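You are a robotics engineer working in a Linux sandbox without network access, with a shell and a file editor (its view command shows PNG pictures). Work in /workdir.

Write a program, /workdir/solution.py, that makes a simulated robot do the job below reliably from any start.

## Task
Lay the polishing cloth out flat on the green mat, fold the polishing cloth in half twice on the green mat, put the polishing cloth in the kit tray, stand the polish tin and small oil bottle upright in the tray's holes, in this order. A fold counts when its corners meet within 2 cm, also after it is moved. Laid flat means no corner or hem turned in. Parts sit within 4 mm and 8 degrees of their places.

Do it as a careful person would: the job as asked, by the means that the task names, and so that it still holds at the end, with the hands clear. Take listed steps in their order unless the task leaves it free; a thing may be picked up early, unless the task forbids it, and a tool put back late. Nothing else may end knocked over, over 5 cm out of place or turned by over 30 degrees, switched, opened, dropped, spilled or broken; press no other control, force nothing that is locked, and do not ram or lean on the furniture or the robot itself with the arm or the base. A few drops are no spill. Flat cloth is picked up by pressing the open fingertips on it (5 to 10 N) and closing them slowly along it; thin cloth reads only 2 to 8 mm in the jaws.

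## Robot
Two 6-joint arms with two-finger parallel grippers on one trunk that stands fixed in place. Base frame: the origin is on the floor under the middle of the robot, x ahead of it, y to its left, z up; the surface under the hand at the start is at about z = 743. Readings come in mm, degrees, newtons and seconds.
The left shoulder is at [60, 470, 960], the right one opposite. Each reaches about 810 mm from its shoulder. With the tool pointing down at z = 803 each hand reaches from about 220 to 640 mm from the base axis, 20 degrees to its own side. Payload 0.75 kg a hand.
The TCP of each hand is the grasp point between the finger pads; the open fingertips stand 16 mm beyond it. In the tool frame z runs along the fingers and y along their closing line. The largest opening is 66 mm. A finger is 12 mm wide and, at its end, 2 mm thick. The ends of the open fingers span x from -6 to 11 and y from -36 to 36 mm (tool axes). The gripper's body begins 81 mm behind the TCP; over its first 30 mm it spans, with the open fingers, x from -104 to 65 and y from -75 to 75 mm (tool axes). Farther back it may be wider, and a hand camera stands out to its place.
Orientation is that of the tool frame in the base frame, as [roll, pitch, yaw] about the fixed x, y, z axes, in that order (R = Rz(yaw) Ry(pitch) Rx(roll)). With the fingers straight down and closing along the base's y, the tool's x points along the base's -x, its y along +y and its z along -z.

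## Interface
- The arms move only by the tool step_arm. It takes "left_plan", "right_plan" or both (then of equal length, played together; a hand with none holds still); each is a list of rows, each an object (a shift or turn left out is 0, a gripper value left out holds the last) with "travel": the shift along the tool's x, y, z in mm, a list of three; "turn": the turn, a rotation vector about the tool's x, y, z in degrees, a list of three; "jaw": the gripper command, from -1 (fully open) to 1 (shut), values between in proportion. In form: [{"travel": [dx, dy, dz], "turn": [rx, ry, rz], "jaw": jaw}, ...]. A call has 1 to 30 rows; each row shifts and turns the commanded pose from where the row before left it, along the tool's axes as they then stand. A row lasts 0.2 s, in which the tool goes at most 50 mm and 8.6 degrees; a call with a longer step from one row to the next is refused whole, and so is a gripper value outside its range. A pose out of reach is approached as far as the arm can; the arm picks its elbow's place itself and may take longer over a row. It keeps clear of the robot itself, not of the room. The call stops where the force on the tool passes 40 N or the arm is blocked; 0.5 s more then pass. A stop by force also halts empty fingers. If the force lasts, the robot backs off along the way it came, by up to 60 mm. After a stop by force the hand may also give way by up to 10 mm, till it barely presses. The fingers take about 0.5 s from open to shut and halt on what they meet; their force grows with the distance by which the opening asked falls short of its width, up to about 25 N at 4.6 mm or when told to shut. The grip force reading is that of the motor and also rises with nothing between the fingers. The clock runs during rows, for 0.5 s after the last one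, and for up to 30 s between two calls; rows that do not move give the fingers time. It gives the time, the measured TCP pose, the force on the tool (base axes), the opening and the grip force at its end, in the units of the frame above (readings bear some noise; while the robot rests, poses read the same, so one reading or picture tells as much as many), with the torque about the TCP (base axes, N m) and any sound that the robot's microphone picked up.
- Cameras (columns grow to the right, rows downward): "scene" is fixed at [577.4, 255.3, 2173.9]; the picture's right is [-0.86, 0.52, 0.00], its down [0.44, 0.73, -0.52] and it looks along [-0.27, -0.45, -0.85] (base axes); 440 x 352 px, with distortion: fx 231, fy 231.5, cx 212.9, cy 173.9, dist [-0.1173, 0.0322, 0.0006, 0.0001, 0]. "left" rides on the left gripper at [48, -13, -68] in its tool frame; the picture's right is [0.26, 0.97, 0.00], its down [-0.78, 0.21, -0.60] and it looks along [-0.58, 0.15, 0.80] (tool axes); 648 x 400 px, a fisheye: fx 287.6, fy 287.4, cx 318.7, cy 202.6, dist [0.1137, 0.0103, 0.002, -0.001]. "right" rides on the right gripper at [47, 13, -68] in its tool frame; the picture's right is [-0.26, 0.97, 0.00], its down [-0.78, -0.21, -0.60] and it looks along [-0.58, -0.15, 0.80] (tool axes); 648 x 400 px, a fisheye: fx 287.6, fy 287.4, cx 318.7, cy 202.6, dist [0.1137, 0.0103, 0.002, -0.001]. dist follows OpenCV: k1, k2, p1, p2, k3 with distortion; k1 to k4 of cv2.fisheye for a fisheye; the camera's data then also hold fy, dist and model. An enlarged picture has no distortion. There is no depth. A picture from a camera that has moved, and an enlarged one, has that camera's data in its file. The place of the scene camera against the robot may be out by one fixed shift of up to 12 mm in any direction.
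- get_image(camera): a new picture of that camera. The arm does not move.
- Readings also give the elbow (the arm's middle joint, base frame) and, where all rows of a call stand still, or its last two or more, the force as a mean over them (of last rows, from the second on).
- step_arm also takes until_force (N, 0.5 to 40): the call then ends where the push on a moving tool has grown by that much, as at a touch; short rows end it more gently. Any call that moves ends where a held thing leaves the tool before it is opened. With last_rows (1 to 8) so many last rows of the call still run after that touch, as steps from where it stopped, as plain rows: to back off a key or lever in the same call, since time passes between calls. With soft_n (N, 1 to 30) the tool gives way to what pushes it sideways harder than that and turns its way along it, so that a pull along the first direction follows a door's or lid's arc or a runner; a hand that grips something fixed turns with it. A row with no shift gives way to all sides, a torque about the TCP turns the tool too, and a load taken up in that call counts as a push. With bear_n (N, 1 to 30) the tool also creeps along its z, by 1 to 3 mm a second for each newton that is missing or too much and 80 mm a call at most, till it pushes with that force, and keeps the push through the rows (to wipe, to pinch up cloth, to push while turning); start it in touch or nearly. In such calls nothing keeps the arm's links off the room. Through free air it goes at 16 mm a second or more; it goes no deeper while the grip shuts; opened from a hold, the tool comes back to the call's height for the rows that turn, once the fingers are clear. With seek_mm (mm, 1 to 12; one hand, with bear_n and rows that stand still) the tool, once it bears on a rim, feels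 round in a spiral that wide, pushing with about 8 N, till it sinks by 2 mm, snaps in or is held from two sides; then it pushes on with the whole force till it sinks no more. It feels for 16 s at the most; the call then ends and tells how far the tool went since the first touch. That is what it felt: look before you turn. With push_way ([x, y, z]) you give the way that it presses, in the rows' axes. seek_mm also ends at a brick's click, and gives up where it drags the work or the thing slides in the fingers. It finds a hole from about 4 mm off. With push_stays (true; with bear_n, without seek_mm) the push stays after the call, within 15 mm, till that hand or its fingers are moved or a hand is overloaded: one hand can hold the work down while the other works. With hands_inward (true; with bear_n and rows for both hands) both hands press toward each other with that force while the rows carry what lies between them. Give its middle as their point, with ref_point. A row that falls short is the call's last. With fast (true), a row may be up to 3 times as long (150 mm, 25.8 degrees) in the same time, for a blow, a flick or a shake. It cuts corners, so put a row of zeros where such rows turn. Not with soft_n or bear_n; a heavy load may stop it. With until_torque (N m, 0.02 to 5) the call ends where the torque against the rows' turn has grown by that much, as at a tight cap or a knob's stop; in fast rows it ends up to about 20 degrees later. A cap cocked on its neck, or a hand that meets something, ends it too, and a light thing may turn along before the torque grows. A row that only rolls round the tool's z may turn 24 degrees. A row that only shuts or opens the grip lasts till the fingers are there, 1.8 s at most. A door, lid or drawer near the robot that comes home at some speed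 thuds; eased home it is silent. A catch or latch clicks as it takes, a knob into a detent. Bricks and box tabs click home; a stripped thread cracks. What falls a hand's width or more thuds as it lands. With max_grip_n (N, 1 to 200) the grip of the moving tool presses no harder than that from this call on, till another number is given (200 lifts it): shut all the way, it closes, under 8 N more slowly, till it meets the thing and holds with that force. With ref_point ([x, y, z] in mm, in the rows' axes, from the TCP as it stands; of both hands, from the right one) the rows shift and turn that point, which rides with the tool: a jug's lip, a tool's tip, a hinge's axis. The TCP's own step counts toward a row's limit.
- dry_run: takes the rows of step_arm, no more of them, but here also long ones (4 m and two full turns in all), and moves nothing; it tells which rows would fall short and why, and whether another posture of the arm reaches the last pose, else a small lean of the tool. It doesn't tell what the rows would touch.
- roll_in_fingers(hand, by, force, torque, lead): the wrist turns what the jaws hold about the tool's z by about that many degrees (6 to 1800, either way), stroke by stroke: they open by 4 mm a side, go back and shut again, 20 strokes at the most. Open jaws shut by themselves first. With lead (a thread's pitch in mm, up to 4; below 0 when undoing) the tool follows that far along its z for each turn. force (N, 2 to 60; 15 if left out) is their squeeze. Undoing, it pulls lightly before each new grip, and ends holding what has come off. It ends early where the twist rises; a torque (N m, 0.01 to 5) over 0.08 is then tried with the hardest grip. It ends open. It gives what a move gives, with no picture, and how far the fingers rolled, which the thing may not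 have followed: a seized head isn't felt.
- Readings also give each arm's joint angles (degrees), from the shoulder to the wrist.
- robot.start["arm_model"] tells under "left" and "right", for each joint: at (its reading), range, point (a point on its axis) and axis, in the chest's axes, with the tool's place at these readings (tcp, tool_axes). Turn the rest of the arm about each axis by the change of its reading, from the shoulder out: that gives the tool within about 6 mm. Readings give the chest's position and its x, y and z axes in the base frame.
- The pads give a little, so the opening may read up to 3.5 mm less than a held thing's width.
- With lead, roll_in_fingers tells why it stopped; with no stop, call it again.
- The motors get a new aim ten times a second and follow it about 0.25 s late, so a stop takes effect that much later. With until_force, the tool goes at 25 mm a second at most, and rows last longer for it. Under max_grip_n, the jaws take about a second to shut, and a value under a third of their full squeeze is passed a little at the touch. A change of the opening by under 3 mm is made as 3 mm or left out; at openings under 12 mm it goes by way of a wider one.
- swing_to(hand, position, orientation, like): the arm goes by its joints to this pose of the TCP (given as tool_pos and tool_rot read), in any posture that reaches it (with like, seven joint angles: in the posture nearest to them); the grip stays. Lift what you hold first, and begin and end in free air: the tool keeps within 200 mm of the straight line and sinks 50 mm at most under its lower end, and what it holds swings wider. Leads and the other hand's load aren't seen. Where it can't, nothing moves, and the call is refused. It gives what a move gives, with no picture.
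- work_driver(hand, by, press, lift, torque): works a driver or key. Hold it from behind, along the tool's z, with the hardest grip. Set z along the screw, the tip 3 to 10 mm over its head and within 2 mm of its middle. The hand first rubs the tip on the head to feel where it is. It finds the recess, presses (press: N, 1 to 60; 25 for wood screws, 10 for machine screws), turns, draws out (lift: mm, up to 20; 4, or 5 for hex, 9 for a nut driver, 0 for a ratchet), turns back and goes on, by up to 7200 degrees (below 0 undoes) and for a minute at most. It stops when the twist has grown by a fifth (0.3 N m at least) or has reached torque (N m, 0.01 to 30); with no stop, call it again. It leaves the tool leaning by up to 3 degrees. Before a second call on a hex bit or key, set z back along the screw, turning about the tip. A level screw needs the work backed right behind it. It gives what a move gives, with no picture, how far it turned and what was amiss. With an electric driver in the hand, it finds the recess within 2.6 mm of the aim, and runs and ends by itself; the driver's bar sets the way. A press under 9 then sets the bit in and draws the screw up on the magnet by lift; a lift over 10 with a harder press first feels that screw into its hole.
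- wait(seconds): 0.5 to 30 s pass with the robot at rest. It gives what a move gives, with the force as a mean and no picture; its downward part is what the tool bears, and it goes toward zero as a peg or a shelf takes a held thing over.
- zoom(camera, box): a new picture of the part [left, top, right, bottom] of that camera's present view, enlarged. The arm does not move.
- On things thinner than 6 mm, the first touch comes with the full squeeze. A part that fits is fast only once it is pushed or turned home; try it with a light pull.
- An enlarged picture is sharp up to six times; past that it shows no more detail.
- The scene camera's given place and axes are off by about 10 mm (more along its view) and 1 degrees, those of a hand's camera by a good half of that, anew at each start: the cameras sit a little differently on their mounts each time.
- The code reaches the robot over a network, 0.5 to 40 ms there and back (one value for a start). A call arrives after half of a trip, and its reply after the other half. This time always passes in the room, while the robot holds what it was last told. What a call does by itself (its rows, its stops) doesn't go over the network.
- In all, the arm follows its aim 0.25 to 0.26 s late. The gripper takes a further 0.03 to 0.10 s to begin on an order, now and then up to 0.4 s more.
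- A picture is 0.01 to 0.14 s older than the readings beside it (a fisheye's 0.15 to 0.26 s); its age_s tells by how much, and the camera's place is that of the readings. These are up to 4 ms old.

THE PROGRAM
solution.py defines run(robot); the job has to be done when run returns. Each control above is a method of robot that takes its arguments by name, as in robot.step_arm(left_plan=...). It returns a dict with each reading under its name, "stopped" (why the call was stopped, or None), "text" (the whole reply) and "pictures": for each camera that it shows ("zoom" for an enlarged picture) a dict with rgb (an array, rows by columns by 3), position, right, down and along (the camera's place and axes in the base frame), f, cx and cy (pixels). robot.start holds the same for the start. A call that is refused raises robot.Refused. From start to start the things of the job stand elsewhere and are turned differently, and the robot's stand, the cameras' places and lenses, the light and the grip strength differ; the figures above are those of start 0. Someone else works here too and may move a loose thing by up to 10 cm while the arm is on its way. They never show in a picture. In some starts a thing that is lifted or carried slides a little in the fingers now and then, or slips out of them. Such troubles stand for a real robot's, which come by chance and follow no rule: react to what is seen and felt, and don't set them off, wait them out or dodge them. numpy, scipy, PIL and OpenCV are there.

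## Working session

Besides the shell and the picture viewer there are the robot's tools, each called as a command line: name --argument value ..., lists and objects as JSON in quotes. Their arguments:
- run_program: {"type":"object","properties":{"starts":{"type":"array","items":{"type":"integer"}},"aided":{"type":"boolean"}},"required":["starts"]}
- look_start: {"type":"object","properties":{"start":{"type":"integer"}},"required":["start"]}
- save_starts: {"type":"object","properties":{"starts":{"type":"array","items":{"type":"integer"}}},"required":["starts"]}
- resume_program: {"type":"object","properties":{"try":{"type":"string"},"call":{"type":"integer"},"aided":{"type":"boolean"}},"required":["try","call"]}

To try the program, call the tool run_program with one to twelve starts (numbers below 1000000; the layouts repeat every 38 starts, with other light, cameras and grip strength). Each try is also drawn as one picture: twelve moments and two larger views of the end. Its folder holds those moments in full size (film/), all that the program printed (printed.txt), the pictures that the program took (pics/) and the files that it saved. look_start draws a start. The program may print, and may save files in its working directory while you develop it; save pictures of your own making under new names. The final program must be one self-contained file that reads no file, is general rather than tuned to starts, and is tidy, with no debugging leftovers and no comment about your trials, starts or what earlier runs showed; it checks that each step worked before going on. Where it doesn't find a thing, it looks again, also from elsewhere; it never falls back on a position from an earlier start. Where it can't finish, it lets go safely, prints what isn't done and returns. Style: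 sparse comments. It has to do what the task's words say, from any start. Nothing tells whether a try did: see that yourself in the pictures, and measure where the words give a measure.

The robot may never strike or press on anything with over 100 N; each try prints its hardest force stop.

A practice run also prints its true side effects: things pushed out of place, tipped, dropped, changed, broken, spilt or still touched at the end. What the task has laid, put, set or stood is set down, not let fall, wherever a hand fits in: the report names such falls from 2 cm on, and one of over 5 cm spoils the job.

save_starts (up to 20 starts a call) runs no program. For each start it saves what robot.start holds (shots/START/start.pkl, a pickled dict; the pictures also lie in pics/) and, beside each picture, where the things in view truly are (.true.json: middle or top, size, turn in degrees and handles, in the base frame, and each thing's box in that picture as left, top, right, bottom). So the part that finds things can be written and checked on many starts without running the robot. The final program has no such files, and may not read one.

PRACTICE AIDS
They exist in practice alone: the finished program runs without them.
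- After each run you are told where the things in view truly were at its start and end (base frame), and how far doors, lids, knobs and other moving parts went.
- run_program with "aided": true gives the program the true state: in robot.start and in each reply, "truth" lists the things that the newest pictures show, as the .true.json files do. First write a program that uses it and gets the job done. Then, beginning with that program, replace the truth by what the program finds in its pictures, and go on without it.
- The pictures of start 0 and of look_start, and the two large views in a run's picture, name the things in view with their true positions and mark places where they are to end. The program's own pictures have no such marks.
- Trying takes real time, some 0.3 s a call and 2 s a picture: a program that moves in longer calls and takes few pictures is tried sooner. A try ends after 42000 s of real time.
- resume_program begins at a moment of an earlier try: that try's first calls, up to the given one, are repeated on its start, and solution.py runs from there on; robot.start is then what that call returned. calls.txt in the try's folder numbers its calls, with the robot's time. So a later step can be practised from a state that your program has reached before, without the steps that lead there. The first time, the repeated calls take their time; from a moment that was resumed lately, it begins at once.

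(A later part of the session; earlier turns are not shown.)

```bash
cd /workdir && cat src/e_clothsight.py && cat dev/hook.py
```

```text
# ---------------------------------------------------------------- seeing the cloth

class ClothMap:
    """A view laid onto the mat's plane at 1 mm a pixel, with the cloth and its hem marked."""

    HALF = 360
    LEVEL = 2.0

    def __init__(self, view, centre=(0, 0)):
        self.view = view
        self.origin = np.round(centre[:2]) - self.HALF
        places = np.moveaxis(np.mgrid[:2 * self.HALF, :2 * self.HALF], 0, -1) + self.origin
        pixels = view.project(np.dstack([places, np.full(places.shape[:2], self.LEVEL)])).astype(np.float32)
        layers = np.dstack([view.over_red, view.over_blue, view.light]).astype(np.float32)
        self.over_red, self.over_blue, self.light = cv2.split(cv2.remap(layers, pixels, None, cv2.INTER_LINEAR))
        warm = (self.over_blue - self.over_red > 0.72) & (self.over_red < 0.1) & (self.light > 2.9)
        yellow = warm & (self.over_blue > 0.85) & (self.over_red > -0.35)
        wood = grow(shrink((self.over_blue + 0.8 * self.over_red < 0.43) & (self.over_red < -0.05), 3), 3)
        labels, count = ndimage.label(warm & ~wood & grow(yellow, 9))
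        votes = np.bincount(labels[yellow], minlength=count + 1)
        self.cloth = (votes > max(150, 0.02 * votes.max()))[labels]
        self.bare = ~self.cloth & (self.light > 2.9) & ((self.over_red > 0.3) | (self.light > 4.3))
        self.area = self.cloth.sum()
        redness = -self.over_red / np.maximum(self.over_blue - self.over_red, 0.5)
        self.redness = redness - (np.median(redness[self.cloth]) if self.area else 0)
        self.hem = np.clip((self.redness - 0.05) / 0.12, 0, 1) * grow(self.cloth, 1)

    def sample(self, layer, points):
        index = np.moveaxis(np.asarray(points) - self.origin, -1, 0)
        return ndimage.map_coordinates(np.asarray(layer, np.float32), index, order=1)

    def points(self):
        return np.argwhere(self.cloth) + self.origin

    def outline(self):
        """The outline at 1 mm steps, anticlockwise, with its inward normals."""
        contours, _ = cv2.findContours(self.cloth.astype(np.uint8), cv2.RETR_EXTERNAL, cv2.CHAIN_APPROX_NONE)
        ring = max(contours, key=cv2.contourArea)[:, 0, ::-1].astype(np.float32)
        ring = ring if cv2.contourArea(ring, True) > 0 else ring[::-1]
        ring = ndimage.gaussian_filter1d(ring, 1.2, axis=0, mode="wrap")
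        run = np.r_[0, np.cumsum(norm(np.diff(ring, axis=0)))]
        ring = np.stack([np.interp(np.arange(run[-1]), run, c) for c in ring.T], 1) + self.origin
        return ring, perp(unit(np.roll(ring, -4, 0) - np.roll(ring, 4, 0)))

    def edges(self):
        """The points of the outline that have bare ground beside them, with their inward normals."""
        if self.area < 500:
            return np.zeros((2, 0, 2))
        ring, normals = self.outline()
        free = self.sample(self.bare, ring - 5 * normals) > 0.5
        return ring[free], normals[free]

    def border(self, point, inward, reach):
        """How far inward of a point the edge runs that faces this way near it; or None."""
        ring, normals = self.edges()
        depths = (ring - point) @ inward
        near = (np.abs((ring - point) @ perp(inward)) < 14) & (np.abs(depths) < reach) & (normals @ inward > 0.75)
        return np.median(depths[near]) if near.sum() > 8 else None

    def corner(self, guess, ways, reach):
        """The corner near a guess whose hems run along these two ways; or None."""
        for span in (reach + 20, 24):
            offsets = [self.border(guess + span * other, way, reach) for way, other in (ways, ways[::-1])]
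            if None in offsets:
                return None
            guess = guess + np.dot(offsets, ways)
        return guess


def fit_end(sheets, middle, onward, width):
    """The middle and the outward way of the cloth's lying end, found from rough ones."""
    ring, normals = (np.vstack(parts) for parts in zip(*(sheet.edges() for sheet in sheets)))
    run = np.arange(8, 60, 4)
    edges = [(cKDTree(ring[normals @ inward > 0.8]), np.stack(np.broadcast_arrays(*points), 1)) for side in (-1, 1)
             for inward, points in ((-onward, (0, side * (width / 2 - 1.4 * run))), (-side * perp(onward), (-run, side * width / 2)))]

    def score(ends, step):
        axes = np.stack([heading(ends[:, 2]), heading(ends[:, 2] + 90)], 1)
        misses = np.hstack([tree.query(ends[:, None, :2] + points @ axes)[0] for tree, points in edges])
        return np.exp(-(misses / (step + 4)) ** 2).mean(1)

    end, quality = climb(score, np.r_[middle, bearing(onward)], [1, 1, 60 / width], [16, 8, 4, 2, 1, 0.5])
    if quality < 0.25:
        raise Failure("the cloth's other end was not seen")
    return end[:2], heading(end[2])


class Spots:
    """Places along a map's outline, graded by how likely a pinch there takes one hem alone."""

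    PITCH = 4

    def __init__(self, sheet, other):
        self.sheet = sheet
        self.openness = min(sheet.area, other.area) / CLOTH ** 2
        ring, inward = sheet.outline()
        depths = np.arange(1, 5)[:, None, None]

        def nearby(values, size=13):
            return ndimage.uniform_filter1d(values.astype(float), size, mode="wrap")

        def angle(near, far):
            ahead, behind = (np.roll(ring, far * s, 0) - np.roll(ring, near * s, 0) for s in (-1, 1))
            return (bearing(behind) - bearing(ahead)) % 360

        hem = sheet.sample(sheet.hem, ring + depths * inward).max(0)
        bare = sheet.sample(sheet.bare, ring - (2 * depths + 4) * inward).mean(0)
        creases = np.clip(np.hypot(*np.gradient(blur(sheet.light, 1.0))) / 0.06 - 0.5, 0, 1)
        flaws = sheet.sample(np.where(sheet.cloth, np.maximum(sheet.hem, creases), 1),
                             ring + np.arange(8, 24, 2)[:, None, None] * inward).mean(0)
        raised = cKDTree(other.outline()[0]).query(ring)[0]
        grade = nearby(hem) * nearby(bare) * np.exp(-3 * nearby(flaws) - ((angle(0, 12) - 178) / 50) ** 2)
        grade *= (0.25 + 0.75 * np.exp(-(nearby(raised) / 5) ** 2)) * (1 - nearby(other.sample(other.bare, ring + 5 * inward)))
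        corner = nearby(hem, 41) * np.exp(-((angle(4, 18) - 88) / 30) ** 2)
        notch = np.clip((angle(2, 14) - 200) / 70, 0, 0.85)
        self.points, self.inward, self.hem, self.grade, self.corner, self.notch = (
            a[::self.PITCH] for a in (ring, inward, nearby(hem, 5), grade, corner, notch))

    def hold(self, index, sense):
        """A spot and the way inward; or the corner just behind it, and also the way along the hem."""
        point, inward = self.points[index], self.inward[index]
        ways = np.array([inward, -sense * perp(inward)])
        behind = self.corner.take(index - sense * np.arange(13), mode="wrap")
        beside = self.grade.take(index - sense * (np.argmax(behind) - 7), mode="wrap")
        cornered = behind.max() > 0.4 and beside > 0.5 * self.grade[index]
        corner = self.sheet.corner(point - np.argmax(behind) * self.PITCH * ways[1], ways, 10) if cornered else None
        return (point, ways[:1]) if corner is None else (corner, ways)

    def runs(self):
        """Pairs of spots that may share a hem: their indices, their distance along it, and their worth."""
        count = len(self.points)
        first = np.arange(count)[:, None]
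        steps = np.arange(min(count // 2, 380 // self.PITCH))
        last = (first + steps) % count
        hem = np.cumsum(self.hem[last], 1) / (steps + 1)
        breaks = np.roll(np.maximum.accumulate(np.maximum(self.corner, self.notch)[last] * (steps > 2), 1), 2, 1)
        length = np.broadcast_to(steps * self.PITCH, last.shape)
        worth = np.interp(length, [90, 200, 245, 270, 310, 380], [0, 0.6, 0.8, 1, 1, 0.6])
        worth *= np.abs(hem) ** 1.5 * (1 - breaks) * np.sqrt(np.abs(self.grade[first] * self.grade[last]))
        worth *= np.minimum(norm(self.points[last] - self.points[first]) / (length + 1), 1) ** (14 * max(self.openness - 0.27, 0))
        return np.broadcast_to(first, last.shape).ravel(), last.ravel(), length.ravel(), worth.ravel()


class Patch:
    """The cloth as a four-sided patch, from maps that share their origin."""

    def __init__(self, sheets):
        whole = copy.copy(sheets[0])
        whole.cloth = np.any([sheet.cloth for sheet in sheets], 0)
        whole.cloth &= ~np.any([shrink(sheet.bare, 1) for sheet in sheets], 0)
        whole.hem = np.max([sheet.hem for sheet in sheets], 0)
        ring, inward = whole.outline()
        box = cv2.boxPoints(cv2.minAreaRect(ring.astype(np.float32)))
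        self.corners = box[np.argsort(bearing(box - box.mean(0)))].astype(float)
        for _ in range(2):
            nearest = np.argmin(self.depths(ring), 1)
            if np.bincount(nearest, minlength=4).min() > 20:
                lines = np.array([cv2.fitLine(ring[nearest == side].astype(np.float32), cv2.DIST_L1, 0, 0.01, 0.01)[:, 0]
                                  for side in range(4)], float)
                lines = np.c_[perp(lines[:, :2]), -(perp(lines[:, :2]) * lines[:, 2:]).sum(1)]
                meets = np.cross(np.roll(lines, 1, 0), lines)
                if np.abs(meets[:, 2]).min() > 0.7:
                    self.corners = meets[:, :2] / meets[:, 2:]
        self.sheets = sheets
        self.ring = ring
        self.centre = self.corners.mean(0)
        self.middles = (np.roll(self.corners, -1, 0) + self.corners) / 2
        self.middles += np.diag(self.depths(ring[cKDTree(ring).query(self.middles)[1]]))[:, None] * self.inward
        self.sides = norm(np.roll(self.corners, -1, 0) - self.corners)
        self.skew = np.subtract(*norm(self.corners[:2] - self.corners[2:]))
        self.area = whole.cloth.sum()
        tips = np.array([self.depths(ring[near])[:, [k, k - 1]] for k, near in enumerate(cKDTree(ring).query(self.corners, 56)[1])])
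        self.blunt = (tips.sum(2).min(1) - tips.min(1).sum(1)) / np.sqrt(2)
        self.ragged = np.abs(self.depths(ring).min(1)).max()
        hem = whole.sample(whole.hem, ring + np.arange(0, 6)[:, None, None] * inward).max(0) > 0.4
        self.hemmed = np.bincount(nearest, hem, 4) / (np.bincount(nearest, minlength=4) + 1e-9)
        strays = np.sort(self.depths(np.argwhere(whole.cloth & (whole.hem > 0.7)) + whole.origin).min(1))
        self.stray = strays[-15] if len(strays) > 15 else 0.0

    @property
    def inward(self):
        return perp(unit(np.roll(self.corners, -1, 0) - self.corners))

    def hem_ends(self, way):
        """For each hand, its corner of the side that faces this way, and the ways inward and along the side."""
        side = np.argmin(self.inward @ way)
        corners = dict(zip(HANDS, sorted(self.corners[[side, side - 3]], key=lambda corner: -corner[1])))
        return corners, {hand: np.array([self.inward[side], unit(corners[OTHER[hand]] - corners[hand])]) for hand in HANDS}

    def depths(self, points):
        """How far inside each of the sides the points lie."""
        return ((points[:, None] - self.corners) * self.inward).sum(-1)

    @property
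    def unevenness(self):
        """Below 1 if the cloth lies open with no corner or hem turned in."""
        return max((CLOTH - self.sides.min()) / 14, self.blunt.max() / 6.5, self.ragged / 14,
                   (1 - self.hemmed.min()) / 0.12, self.stray / 13)

# ======== development hooks (never part of the final program)
import pickle, time, os, sys, traceback
np.set_printoptions(precision=1,suppress=True,linewidth=200)
class Spy:
    def __init__(s,robot):
        s.r=robot; s.start=robot.start; s.Refused=robot.Refused; s.last=dict(robot.start); s.n=0; s.f=open('log.txt','w'); s.t0=time.time(); s.rig=None; s.mat=None
        os.makedirs('v',exist_ok=True); s.note_truth(robot.start)
    def note_truth(s,r):
        for t in r.get('truth',[]):
            if t['name']=='green mat': s.mat=np.array(t['top'])
            if t['name']=='kit tray' and 'top' in t and s.mat is None: s.mat=np.array(t['top'])+[79,385,-2]
    def __getattr__(s,name):
        def f(**k):
            try: r=getattr(s.r,name)(**k)
            except s.Refused as e: s.log('STOP refused',name,e); raise
            s.n+=1; s.last.update(r); s.note_truth(r)
            if name in('get_image','zoom'): s.pic=list(r['pictures'].values())[0]
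            if r.get('stopped'): s.log('STOP',name,r['stopped'][:60])
            if 'out of reach' in r.get('text',''): s.log('STOP short',r['text'].split('out of reach')[1][30:130])
            return r
        return f
    def log(s,*a): print('[%d t%.0f r%.0f]'%(s.n,s.last.get('clock',0),time.time()-s.t0),*a,file=s.f,flush=True)
    def truth(s,name='polishing cloth',key='own_corners'):
        for t in s.last.get('truth',[]):
            if t['name']==name and key in t:
                v=np.array(t[key]); return v-s.mat if v.ndim and v.shape[-1]==3 and key!='size' else v
SPY=None
def log(*a): SPY.log(*a)
def _dump(kind,hand,view):
    p={k:v for k,v in SPY.pic.items() if k!='rgb'}
    cv2.imwrite('v/%04d_%s.png'%(SPY.n,hand),view.rgb[...,::-1])
    pickle.dump(dict(p=p,pose=view.pose,cast=view.cast,hand=hand,kind=kind,truth=SPY.last.get('truth'),mat=SPY.mat,arms={h:(a.pose,a.gap,a.eye) for h,a in SPY.rig.arms.items()},stack=[f.name for f in traceback.extract_stack()[-7:-2]]),open('v/%04d_%s.pkl'%(SPY.n,hand),'wb'))
_look,_zoom=Rig.look,Rig.zoom
def look_(self,hand,*a,**k):
    arm=self.arms[hand]; before=arm.pose@arm.eye; n=len(self.calibration.shots[hand]); tip=np.linalg.inv(arm.eye)
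    v=_look(self,hand,*a,**k); _dump('look',hand,v)
    d=((v.pose-before)@tip)[:3,3]
    if VERB or norm(d)>3 and n>6: log('look',hand,'learnt' if len(self.calibration.shots[hand])>n else 'NOT learnt',d)
    return v
def zoom_(self,hand,*a,**k):
    v=_zoom(self,hand,*a,**k); _dump('zoom',hand,v); return v
Rig.look,Rig.zoom=look_,zoom_
VERB=False
def checkpoint(rig,tag,**extra):
    d={k:v for k,v in rig.__dict__.items() if k!='robot'}
    pickle.dump((d,SPY.n,SPY.mat,SPY.start,extra),open('ck_%d.pkl'%SPY.n,'wb')); log('CHECKPOINT',tag)
def begin(robot,ck=None):
    global SPY
    SPY=Spy(robot)
    if ck is None: rig=Rig(SPY); extra={}
    else:
        d,SPY.n,SPY.mat,SPY.start,extra=_Un(open('/workdir/runs/'+ck,'rb')).load()
        rig=Rig.__new__(Rig); rig.__dict__.update(d); rig.robot=SPY
        for a in rig.arms.values():
            if not hasattr(a,'posture'): a.posture=list(robot.start.get(a.hand+'_joint angles',SPY.start[a.hand+'_joint angles']))
            if not hasattr(a,'low'): a.low=np.maximum(a.limits[:,0]+4,[-120,-30,32,-100,14,-168]); a.high=np.minimum(a.limits[:,1]-2,[120,70,165,100,124,168])
            if not hasattr(a,'bias'): a.bias=np.zeros(6); a.command=a.command-a.SAG*a.burden(a.goal); a.lead=np.sign(a.lead)
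    SPY.rig=rig; SPY.extra=extra
    return rig
class _Un(pickle.Unpickler):
    def find_class(s,m,n): return globals()[n] if n in globals() and isinstance(globals()[n],type) and not m.startswith(('numpy','scipy')) else super().find_class(m,n)
import types as _t
_m=_t.ModuleType('devmod'); sys.modules['devmod']=_m
for _k,_v in list(globals().items()):
    if isinstance(_v,type) and _v.__module__==Rig.__module__ and _v is not Rig: _v.__module__='devmod'; setattr(_m,_k,_v)
Rig.__module__='devmod'; _m.Rig=Rig
def snap(tag='',c=(0,0,60),half=(270,270,80)):
    """scene zoom for my own eyes"""
    p=SPY.start['pictures']['scene']; T=SPY.rig.arms['left'].base@camera_frame(p)
    u=Lens(p).pixels(apply(np.linalg.inv(T),np.array(c)+np.array(list(itertools.product((-1,1),repeat=3)))*half))
    m=u.mean(0); u=m+(u-m)*.72
    r=SPY.zoom(camera='scene',box=[int(x) for x in (*np.maximum(u.min(0),0),*np.minimum(u.max(0),[440,352]))])
    os.makedirs('s',exist_ok=True); cv2.imwrite('s/%04d_%s.png'%(SPY.n,tag),r['pictures']['zoom']['rgb'][...,::-1])
    t=SPY.truth()
    log('snap',tag,None if t is None else t.astype(int).tolist(),SPY.truth(key='lies_open'),'gaps',[a.gap for a in SPY.rig.arms.values()])
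def true_things(rig):
    for t in SPY.start.get('truth',[]):
        if 'foot_top_z' in t and t['name'] in('polish tin','small oil bottle'): rig.things[t['name']]=((np.array(t['centre'])-SPY.mat)[:2],np.array(t['size'][:2])/2,t['foot_top_z'][1]-743)
    rig.things['tray']=(np.array([-40,-385.]),np.array([143,104.]),27)
def guarded(f):
    def run(robot):
        try: f(robot)
        except Exception as e:
            log(traceback.format_exc()); print('EXC',repr(e)[:200])
    return run
def traced(cls,name,fmt=None):
    f=getattr(cls,name)
    def g(self,*a,**k):
        r=f(self,*a,**k); log('fold' if name[:4]=='fold' else name,fmt(self,r,*a) if fmt else r); return r
    setattr(cls,name,g)
def gaps_(): return [a.gap for a in SPY.rig.arms.values()]
def yt(T): return T[:3,3].astype(int).tolist(),int(bearing(-T[:2,0])),int(np.degrees(np.arccos(-T[2,2])))
traced(ClothWork,'pinch',lambda s,r,P,*a:(r,gaps_(),[(h[0],*yt(T)) for h,T in P.items()],'W'+''.join(str(len(w)) for w in a[1].values())))
traced(ClothWork,'lay_out',lambda s,r,*a:(r,int(a[-1]),int(s.bar[4]),gaps_()))
traced(ClothWork,'trail')
traced(Rig,'jaws',lambda s,r,H,*a:[(h[0],(s.arms[h].pose-s.arms[h].target)[:3,3],s.arms[h].force.round(),s.arms[h].gap,SPY.last[h+'_grip_force']) for h in H])
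def ps(P): return 'u%.2f'%P.unevenness,P.sides.round(),'b',P.blunt.round(),'r%.0f s%.0f a%.2f k%.0f'%(P.ragged,P.stray,P.area/CLOTH**2,P.skew),(P.hemmed*100).round()
_send=Rig.send
def send_(self,joints,*a,**k):
    r=_send(self,joints,*a,**k)
    with open('send.pkl','ab') as f:
        for h in joints:
            m=self.arms[h]; pickle.dump(dict(n=SPY.n,h=h,cmd=m.command,q=m.joints,goal=m.goal,lead=m.lead,F=m.force,gap=m.gap,T=m.target,P=m.pose,stop=r,rows=np.array(joints[h]),by=[x.name for x in traceback.extract_stack()[-7:-1]]),f)
    return r
Rig.send=send_
_pi=Patch.__init__
def pi_(s,*a,**k): _pi(s,*a,**k); t=SPY.truth(); s.sheets[0].view.rgb.shape[:2]!=(400,648) and log('patch',*ps(s),None if t is None else t.astype(int).tolist(),SPY.truth(key='lies_open'))
Patch.__init__=pi_
_rel=ClothWork.release
def rel_(s,hands,*a,**k):
    if SNAP:
        for h in hands: s.rig.look(h,False)
    return _rel(s,hands,*a,**k)
ClothWork.release=rel_; SNAP=True
_feas=Rig.feasible
def feas_(s,poses,slack=0.0):
    ok=_feas(s,poses,slack)
    if slack and not np.all(ok):
        J={h:s.arms[h].solve(T) for h,T in poses.items()}; i=np.argmin(ok)
        log('INFEASIBLE rows',np.flatnonzero(~ok),'of',len(ok),'apart %.0f'%s.apart(J).min(),[(h,T[i,:3,3],J[h][i],'m%.0f r%.0f'%(s.arms[h].margin(T).min(),s.room(h,J[h]).min())) for h,T in poses.items()])
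    return ok
Rig.feasible=feas_
_cl=climb; QS=[0]
def climb(*a): r=_cl(*a); QS.append(round(float(r[1]),2)); return r
def tf(part):
    t=SPY.truth(part.name,'centre'); return None if t is None else (t-[0,0,part.height/2],SPY.truth(part.name,'tilt'))
traced(Part,'find',lambda s,r,*a:(s.name,r,QS[-1],tf(s)))
_ft=fit_tray
def fit_tray(*a): r=_ft(*a); log('tray',r[0][:2,3],'%.1f q%.2f'%(bearing(r[0][:2,0]),r[1])); return r
traced(Rig,'settle',lambda s,r,h,T,*a:(s.arms[h].pose-T)[:3,3])
traced(Rig,'seek',lambda s,r,h:(s.arms[h].pose[:3,3],SPY.last['text'][:300]))
for _n in('grasp','carry','set_down','insert'): traced(KitWork,_n,lambda s,r,h,*a:(h,r,s.arms[h].gap,s.arms[h].pose[:3,3],s.arms[h].force))
traced(KitWork,'seated')
[traced(ClothWork,n,lambda s,r,*a:bool(r)) for n in('fold_over','fold_hanging')]; traced(ClothWork,'find_edge',lambda s,r,h,g,*w:(h,r-g)); traced(ClothWork,'pack',lambda s,r,*a:r)
traced(ClothWork,'unpack'); traced(ClothWork,'stroke')
import glob
def run_no(): return max(int(os.path.basename(d)[:3]) for d in glob.glob('/workdir/runs/[0-9]*') if os.path.exists(d+'/film.png'))+1
def peek(rig,hand,point,yaw,slant,dist=200,half=45):
    arm=rig.arms[hand]; point=at(point,3)
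    for dy in (0,10,-10,20,-20,30,-30):
        for row in (90,60,120):
            T=rig.viewpoint(hand,point,dist,yaw+dy,slant,row)
            if rig.feasible({hand:T}) and T[2,3]>28:
                rig.swing({hand:T},{hand:FULL_GAP}); return rig.zoom(hand,rig.look(hand),np.vstack([ring_of(point,half,z) for z in(0,15)]))
    log('nopeek',yaw,slant)
_pause=Rig.pause
def pause_(s,t):
    _pause(s,t)
    if t==1.0 and 'truth' in SPY.start:
        SPY.get_image(camera='scene'); C=SPY.truth(); l,r=(a.pose[:3,3] for a in s.arms.values()); b=unit((l-r)[:2])
        if C is not None: C=C-(l+r)/2; log('hang',np.c_[C[:,:2]@-perp(b),C[:,:2]@b,C[:,2]].round().astype(int).tolist(),'dz %.0f'%(l-r)[2],gaps_())
Rig.pause=pause_
_fe=fit_end
def fit_end(S,m,o,*w):
    r=_fe(S,m,o,*w); T=SPY.truth()
    if T is not None: T=T[np.argsort(-T[:,:2]@o)[:2]]; log('fit_end',r[0]-m,'%.0f'%wrap(bearing(r[1])-bearing(o)),'true',T[:,:2].mean(0)-r[0],'%.1f'%(wrap(2*(bearing(T[0]-T[1])+90-bearing(r[1])))/2))
    return r
def rebuild(robot,s):
    global SPY
    SPY=Spy(robot); SPY.start=pickle.load(open('/workdir/shots/%d/start.pkl'%s,'rb')); rig=SPY.rig=Rig(SPY); SPY.get_image(camera='scene'); rig.pause(.5); rig.anchor(HANDS)
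    c=rig.calibration; c.state[:2]=(-SPY.mat[:2]-c.STAND[:2])/300; c.assign(c.state); rig.calibrate(); K=KitWork(rig); K.locate(TIN,BOTTLE); K.locate_tray(); return rig
_bo=ClothMap.border
def bo_(s,p,i,r):
    v=_bo(s,p,i,r)
    if r==40: log('shorts',None if v is None else round(1.5-v,1))
    return v
ClothMap.border=bo_
```

```bash
cd /workdir && cat src/d_rig.py
```

```text
# ---------------------------------------------------------------- moving and looking

class Rig:
    """Both arms and their cameras."""

    # the upper front edge of the robot's plate, and the upper front left corner of its trunk
    PLATE_EDGE = np.array([186.0, 0.0, 838.0])
    TRUNK_CORNER = np.array([108.0, 100.0, 1500.0])
    LEANS = np.moveaxis(np.mgrid[-90:91:6.0, -90:91:6.0], 0, -1)

    def __init__(self, robot):
        self.robot = robot
        self.arms = {hand: Arm(hand, robot.start) for hand in HANDS}
        self.lenses = {hand: Lens(robot.start["pictures"][hand]) for hand in HANDS}
        self.calibration = Calibration(self.arms)
        self.casts = {}
        self.things = {}
        self.at_rest = True

    @property
    def front(self):
        """The spot before the robot where both hands work best."""
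        return (self.arms["left"].root + self.arms["right"].root) / 2 + [370, 0]

    def nearer(self, point):
        return min(HANDS, key=lambda hand: norm(self.arms[hand].root - point[:2]))

    @contextlib.contextmanager
    def touching(self, name):
        """Lets the hands come close to this thing for a while."""
        thing = self.things.pop(name)
        try:
            yield
        finally:
            self.things[name] = thing

    def send(self, joints, gaps=None, **options):
        """Plays rows of joint commands; tells why the robot stopped short of their end, if it did."""
        paths = {hand: np.vstack([self.arms[hand].command, rows]) for hand, rows in joints.items()}
        parts = np.ceil(leg_lengths({hand: self.arms[hand].tool(path) for hand, path in paths.items()}, 48, 8.2))
        marks = np.concatenate([[0], *(row + np.arange(1, count + 1) / count for row, count in enumerate(parts))])
        plans = {}
        for hand, path in paths.items():
            tools = self.arms[hand].tool(np.transpose([np.interp(marks, np.arange(len(path)), q) for q in path.T]))
            plans[hand] = [{"travel": step[:3, 3].round(6).tolist(), "turn": vec_rot(step[:3, :3]).round(6).tolist()}
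                           for step in np.linalg.inv(tools[:-1]) @ tools[1:]]
            if gaps and hand in gaps:
                openings = np.atleast_1d(gaps[hand])
                for row, gap in zip(plans[hand], np.interp(marks[1:] - 1, np.arange(len(openings)), openings)):
                    row["jaw"] = float(1 - 2 * gap / FULL_GAP)
            self.arms[hand].command = path[-1]
        for first in range(0, len(marks) - 1, 30):
            reply = self.read(self.robot.step_arm(
                **{hand + "_plan": plan[first:first + 30] for hand, plan in plans.items()}, **options))
            if reply["stopped"] or "out of reach" in reply["text"]:
                self.anchor(joints)
                return reply["stopped"] or "out of reach"
        return ""

    def read(self, reply, at_rest=False):
        self.at_rest = at_rest
        for arm in self.arms.values():
            arm.read(reply)
        return reply

    def pause(self, seconds):
        self.read(self.robot.wait(seconds=seconds), at_rest=True)

    def anchor(self, hands):
        """Holds the hands where they are, by a command that does not build on the ones before."""
        for hand in hands:
            arm = self.arms[hand]
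            arm.goal, arm.lead = arm.joints.copy(), np.zeros(6)
            arm.command = arm.aim(arm.goal, 0)
            tool = arm.tool(arm.command)
            angles = Rotation.from_matrix(tool[:3, :3]).as_euler("xyz", degrees=True)
            try:
                self.read(self.robot.swing_to(hand=hand, position=tool[:3, 3].tolist(),
                                              orientation=angles.tolist(), like=arm.posture))
            except self.robot.Refused:
                arm.command = arm.joints.copy()

    def follow(self, joints, gaps=None, press=0.0):
        """Follows joint paths; gaps and press may change from row to row."""
        return self.send({hand: [self.arms[hand].aim(*row) for row in zip(path, np.broadcast_to(press, len(path)))]
                          for hand, path in joints.items()}, gaps)

    def jaws(self, hands, gaps, press=0.0):
        """Takes the jaws through these gaps, with the hands standing still."""
        return self.follow({hand: [self.arms[hand].goal] * len(gaps) for hand in hands}, dict.fromkeys(hands, gaps), press)

    def room(self, hand, joints):
        """Clearance of an arm from the bench, the robot's own plate and the things about."""
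        arm = self.arms[hand]
        balls = arm.balls(joints)
        plate = apply(arm.base, self.PLATE_EDGE)
        gaps = [balls[..., 2:, 2] - arm.RADII[2:], norm(np.maximum((balls - plate)[..., ::2], 0)) - arm.RADII]
        trunk = (arm.base[:2, 3], self.TRUNK_CORNER[:2], self.TRUNK_CORNER[2] + arm.base[2, 3])
        for centre, half, top in (trunk, *self.things.values()):
            outside = np.concatenate([np.abs(balls[..., :2] - centre) - half, balls[..., 2:] - top], -1)
            gaps.append(norm(np.maximum(outside, 0)) - arm.RADII)
        return np.concatenate(gaps, -1).min(-1)

    def apart(self, joints):
        """Clearance between the arms; one that is not named stands still."""
        left, right = (arm.balls(joints.get(hand, arm.goal)) for hand, arm in self.arms.items())
        gaps = norm(left[..., :, None, :] - right[..., None, :, :]) - Arm.RADII - Arm.RADII[:, None]
        return gaps.min((-1, -2))

    def feasible(self, poses, slack=0.0):
        """Which of the hands' poses are within reach and clear of everything."""
        joints = {hand: self.arms[hand].solve(T) for hand, T in poses.items()}
        ok = self.apart(joints) > 10 - 5 * slack
        for hand, T in poses.items():
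            ok = ok & (self.arms[hand].margin(T) > -slack) & (self.room(hand, joints[hand]) > 6 - 3 * slack)
        return ok

    def clear_above(self, hand, poses):
        """Which poses the hand can go straight down to, with the other one at rest."""
        away = {OTHER[hand]: self.arms[OTHER[hand]].home}
        return np.all([self.feasible({hand: shifted(poses, z * UP), **away}) for z in (-2, 65)], 0)

    def move(self, ways, speed=150.0, gaps=None, rest=0, ease=False, close=False):
        """Moves the hands together along straight lines through their lists of poses.

        A close move is a short one that is meant to come near things."""
        ways = {hand: [self.arms[hand].target, *np.reshape(way, (-1, 4, 4))] for hand, way in ways.items()}
        times = np.r_[0, np.cumsum(leg_lengths(ways, 0.2 * speed, 6))]
        count = int(np.ceil(times[-1])) + 3 * ease
        pace = np.minimum(np.minimum(np.arange(count), np.arange(count)[::-1]) + 1, 4 if ease else 1)
        ticks = np.r_[np.cumsum(pace) / pace.sum(), np.ones(rest)] * times[-1]
        poses = {hand: along(way, np.interp(ticks, times, np.arange(len(times)))) for hand, way in ways.items()}
        if not close and not self.feasible({hand: T[min(2, count - 1):] for hand, T in poses.items()}, slack=3).all():
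            raise Failure("a move was out of reach or in the way of something")
        return self.follow({hand: self.arms[hand].solve(T) for hand, T in poses.items()}, gaps)

    def settle(self, hand, pose, tolerance):
        """Comes down to a pose aslant, so that the joints' friction repeats, till the hand is there."""
        arm = self.arms[hand]
        for _ in range(4):
            self.move({hand: [shifted(pose, at(6 * heading(arm.outward(pose[:3, 3]) + 90), 14)), pose]}, 45, close=True)
            self.trim([hand])
            if norm((arm.pose - pose)[:2, 3]) < tolerance:
                return

    def seek(self, hand):
        """Lets the robot feel for a hole with what the hand holds."""
        self.send({hand: [self.arms[hand].command] * 3}, bear_n=6, seek_mm=5)
        self.anchor([hand])

    def strains(self, hand, ideal, partner=None):
        """Costs of a grid of leans from an ideal pose, and the grid's two axes.

        With the other hand's fingertips at partner, leaning about the line to it is cheap."""
        arm, point = self.arms[hand], ideal[:3, 3]
        line = heading(arm.outward(point)) if partner is None else (partner - point)[:2]
        axes = unit([at(line, 0), at(perp(line), 0)])
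        poses = frame(point, rot_vec(self.LEANS.reshape(-1, 2) @ axes) @ ideal[:3, :3])
        joints = arm.solve(poses)
        if partner is None:
            spare = self.apart({hand: joints}) - 20
        else:
            spare = norm(line) / 2 - 7 - ((arm.balls(joints) - point) @ axes[0] + arm.RADII)[:, :len(arm.BALLS)].max(1)
        short = np.maximum([4 - arm.margin(poses, roll=False), 6 - self.room(hand, joints) / 2, -spare / 2], 0).sum(0)
        costs = norm(self.LEANS / [70, 70 if partner is None else 40]) ** 2
        return costs + 0.3 * short.reshape(costs.shape) ** 2, axes

    def leaning(self, hand, ideals, partners):
        """Poses near the ideal ones that lean smoothly, and no more than reach and room need."""
        costs, axes = zip(*(self.strains(hand, T, partner) for T, partner in zip(ideals, partners)))
        size = len(self.LEANS)
        totals = [(norm(self.LEANS) / 16) ** 2 + costs[0]]
        steps = -(norm(self.LEANS[size // 2 - 2:size // 2 + 3, size // 2 - 2:size // 2 + 3]) / 16) ** 2
        for cost in costs[1:]:
            totals.append(ndimage.grey_erosion(totals[-1], structure=steps, mode="nearest") + cost)
        leans = []
        for total in totals[::-1]:
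            step = (norm(self.LEANS - leans[-1]) / 16) ** 2 if leans else 0
            leans.append(self.LEANS.reshape(-1, 2)[np.argmin(total + step)])
        leans = ndimage.gaussian_filter1d(leans[::-1], 0.7, axis=0, mode="nearest")
        poses = frame(ideals[:, :3, 3], rot_vec(np.einsum("ni,nij->nj", leans, axes)) @ ideals[:, :3, :3])
        return self.arms[hand].within_limits(poses)

    def steer(self, ways):
        """Close-set poses along lists of ideal poses, leant to stay within reach."""
        ways = {hand: [self.arms[hand].target, *np.reshape(way, (-1, 4, 4))] for hand, way in ways.items()}
        counts = np.ceil(leg_lengths(ways, 22, 8))
        marks = np.concatenate([leg + np.arange(1, count + 1) / count for leg, count in enumerate(counts)])
        ideals = {hand: along(way, marks) for hand, way in ways.items()}
        return {hand: self.leaning(hand, T, ideals[OTHER[hand]][:, :3, 3] if len(ways) == 2 else [None] * len(T))
                for hand, T in ideals.items()}

    def route(self, stages):
        """Joint paths through these stages, or None if they come too near something."""
        here = {hand: arm.goal for hand, arm in self.arms.items()}
        legs = []
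        for stage in stages:
            count = 1
            for hand, end in stage.items():
                tools = self.arms[hand].chain(np.linspace(here[hand], end, 21))
                steps = np.linalg.inv(tools[:-1]) @ tools[1:]
                count = max(count, norm(steps[:, :3, 3]).max() / 1.9, norm(vec_rot(steps[:, :3, :3])).max() / 0.31)
            ticks = np.cumsum(np.r_[0, np.ones(int(count + 0.4)), 0.5, 0.15])[:, None]
            legs.append({hand: q + (stage.get(hand, q) - q) * ticks / ticks[-1] for hand, q in here.items()})
            here.update(stage)
        moving = {hand for stage in stages for hand in stage}
        joints = {hand: np.vstack([legs[0][hand][:1], *(leg[hand][1:] for leg in legs)]) for hand in moving}
        checks = [(self.apart(joints), 25)]
        for hand, path in joints.items():
            checks += [(self.room(hand, path), 25), (self.arms[hand].place(path)[:, 2, 3], 100)]
        if any(gaps.min() < min(wanted, gaps[0] - 5, gaps[-1] - 5) for gaps, wanted in checks):
            return None
        return {hand: path[1:] for hand, path in joints.items()}

    def swing(self, poses, gaps=None, spare=1):
        """Moves the hands through free air by their joints, by a detour if need be."""
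        ends = {hand: self.arms[hand].solve(pose) for hand, pose in poses.items()}
        homes = {hand: self.arms[hand].solve(self.arms[hand].home) for hand in poses}
        singly = [{hand: end} for hand, end in ends.items()]
        plans = [[ends], singly, singly[::-1]]
        for share in (0.15, 0.3, 0.6, 1.0):
            plans.append([{hand: share * homes[hand] + (1 - share) * (self.arms[hand].goal + end) / 2
                           for hand, end in ends.items()}, ends])
        for order in itertools.permutations(poses):
            backs = [{hand: np.r_[self.arms[hand].goal[0], homes[hand][1:5], self.arms[hand].goal[5]]} for hand in order]
            fronts = {hand: np.r_[end[0], homes[hand][1:5], end[5]] for hand, end in ends.items()}
            plans.append([*backs, fronts, *singly])
        for detours in np.random.default_rng(0).normal([0, -15, 10, 0, 0, 0], [12, 10, 20, 10, 10, 30], (80, 2, 6)):
            plans.append([{hand: np.clip(end + detour, self.arms[hand].low, self.arms[hand].high)
                           for (hand, end), detour in zip(ends.items(), detours)}, ends])
        for stages in plans:
            joints = self.route(stages)
            if joints:
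                if not self.follow(joints, gaps):
                    return self.trim(joints, 0.5)
                if spare:
                    return self.swing(poses, gaps, spare - 1)
                raise Failure("an arm was stopped on its way")
        raise Failure("no clear way for the arms")

    def withdraw(self, hands=HANDS):
        """Raises the hands and takes them to their places of rest."""
        low = {hand: self.arms[hand] for hand in hands if self.arms[hand].target[2, 3] < 60}
        if low:
            self.move(self.steer({hand: shifted(arm.target, UP * (70 - arm.target[2, 3])) for hand, arm in low.items()}), close=True)
        away = {hand: self.arms[hand].home for hand in hands if not np.allclose(self.arms[hand].target, self.arms[hand].home, atol=1)}
        if away:
            self.swing(away)

    def trim(self, hands, share=1.0):
        """After a move in free air, makes up for what the hands fell short by."""
        for hand in hands:
            arm = self.arms[hand]
            arm.bias = np.clip(arm.bias + share * (arm.goal - arm.joints), -1.5, 1.5)

    def look(self, hand, learn=True):
        """A picture from a hand; where the mat is in it, the calibration learns from it."""
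        arm = self.arms[hand]
        if not self.at_rest:
            self.pause(0.5)
        picture = self.robot.get_image(camera=hand)["pictures"][hand]
        view = View(picture, arm.pose @ arm.eye, self.casts.get(hand))
        known = len(self.calibration.shots[hand])
        found = learn and fit_grid(view, *((15, 5) if known < 4 else (4, 1)))
        if not found:
            return view
        pose, covariance = found
        self.casts[hand] = view.cast
        shifts = fit_cells(view, pose, 300 if known < 1 else 60)
        strays = norm(shifts + pose[:2, 3] - view.pose[:2, 3])
        if len(shifts) == 1 and known < 4 or len(shifts) and known >= 3 and strays.min() < 7:
            view.pose = shifted(pose, at(shifts[np.argmin(strays)], 0))
            self.calibration.add(hand, view.pose, covariance)
            self.calibration.fit()
        return view

    def zoom(self, hand, view, points):
        """An enlarged picture of the part of a view, just taken, that holds these points."""
        pixels = view.project(points)
        low, high = np.maximum(pixels.min(0), 0), np.minimum(pixels.max(0), view.lens.size)
        if (high - low).min() < 10:
            return view
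        picture = self.robot.zoom(camera=hand, box=[int(x) for x in (*low, *high)])["pictures"]["zoom"]
        return View(picture, view.pose, view.cast)

    def viewpoint(self, hand, point, distance, yaw, slant, row=85):
        """Hand pose that shows the point in this picture row, looking along yaw at this slant."""
        arm, lens = self.arms[hand], self.lenses[hand]
        ray = arm.eye[:3, :3] @ lens.rays([lens.centre[0], row])
        right = unit(arm.eye[:3, 0] - ray * (ray @ arm.eye[:3, 0]))
        sight = hand_pose(point, yaw, slant)[..., :3, :3]
        R = sight @ np.array([np.cross(right, ray), right, ray])
        return frame(point - distance * sight[..., 2] - R @ arm.eye[:3, 3], R)

    def hidden(self, hand, poses, points, joints):
        """For each pose, the share of the points that its camera misses, with the other arm at joints."""
        arm, other, lens = self.arms[hand], self.arms[OTHER[hand]], self.lenses[hand]
        points = np.vstack([points, 0.4 * (points + np.roll(points, 1, 0)) + 0.2 * points.mean(0)])
        eyes = (poses @ arm.eye)[:, None, :3, 3]
        sights = unit(points - eyes)
        rays = sights @ poses[:, :3, :3]
        outside = (np.abs(lens.pixels(rays @ arm.eye[:3, :3]) - lens.size / 2) > lens.size / 2 - 6).any(-1)
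        jaws = arm.eye[:3, 3] + rays * ((np.sign(rays[..., 1:2]) * 32 - arm.eye[1, 3]) / rays[..., 1:2])
        fingers = (jaws[..., 2] < 3) & (np.abs(jaws[..., 0]) < 12 - 0.25 * jaws[..., 2])
        plate = apply(arm.base, self.PLATE_EDGE) - eyes
        ledge = sights[..., 0] * plate[..., 2] / sights[..., 2] < plate[..., 0]
        limbs = (norm(np.cross(other.balls(joints) - eyes[:, :, None], sights[:, :, None])) < other.RADII).any(-1)
        return (outside | fingers | ledge | limbs).mean(1)

    def lookout(self, hand, points, turn=0.0, partner=None):
        """A near and steep pose from which the hand sees the points, with the other hand at partner."""
        arm, other = self.arms[hand], self.arms[OTHER[hand]]
        centre = (points.min(0) + points.max(0)) / 2
        turns, slants, distances = (a.ravel() for a in np.mgrid[-45:46:15, 16:65:6, 220:561:40])
        poses = np.vstack([self.viewpoint(hand, centre, distances[:, None], arm.outward(centre) + turn + turns, slants, row)
                           for row in (90, 115, 140)])
        cost = np.tile(slants + 0.3 * np.abs(turns) + distances / 10, 3)
        partner = other.target if partner is None else partner
        joints = {hand: arm.solve(poses), other.hand: other.solve(partner)}
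        ok = (arm.margin(poses) > 1) & (self.room(hand, joints[hand]) > 25) & (self.apart(joints) > 35)
        if not ok.any():
            return None
        return poses[ok][np.argmin(cost[ok] + 250 * self.hidden(hand, poses[ok], points, joints[other.hand]))]

    def inspect(self, hand, points, turn=0.0):
        """Takes a hand to where it sees the points; returns an enlarged view of them, or None."""
        pose = self.lookout(hand, points, turn)
        if pose is None:
            return None
        self.swing({hand: pose}, {hand: FULL_GAP})
        return self.zoom(hand, self.look(hand), np.vstack([ring_of(p, 20, z) for p in points for z in (0, 60)]))

    def calibrate(self):
        """Looks at the mat from a spread of postures."""
        # x and y of the point looked at, distance, turn from the arm's direction, slant
        stations = [(0, 60, 450, 0, 22), (-40, 120, 380, 50, 15), (40, 130, 380, -45, 20),
                    (-120, 170, 260, 85, 15), (60, 180, 260, 0, 35), (-130, 170, 240, -70, 15),
                    (-140, 170, 230, 0, -12), (-60, 100, 420, 20, 10), (0, 150, 330, -20, 30),
                    (-100, 150, 300, 40, 25), (-80, 140, 300, -50, 5)]
        for x, y, distance, turn, slant in stations:
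            poses = {}
            for hand, arm in self.arms.items():
                point = np.array([x, SIDE[hand] * y, 0.0])
                options = self.viewpoint(hand, point, distance, arm.outward(point) + SIDE[hand] * turn,
                                         slant + np.arange(0, 30, 5))
                options = options[(arm.margin(options) > 0) & (self.room(hand, arm.solve(options)) > 15)]
                if len(options) and len(self.calibration.shots[hand]) < 7:
                    poses[hand] = options[0]
            if len(poses) == 2 and not self.feasible(poses):
                hand = min(HANDS, key=lambda h: -len(self.calibration.shots[h]))
                poses[hand] = self.arms[hand].home
            if poses and self.feasible(poses):
                self.swing(poses, dict.fromkeys(poses, FULL_GAP))
                for hand in poses:
                    self.look(hand)
        if min(len(shots) for shots in self.calibration.shots.values()) < 4:
            raise Failure("the green mat was not found")
```

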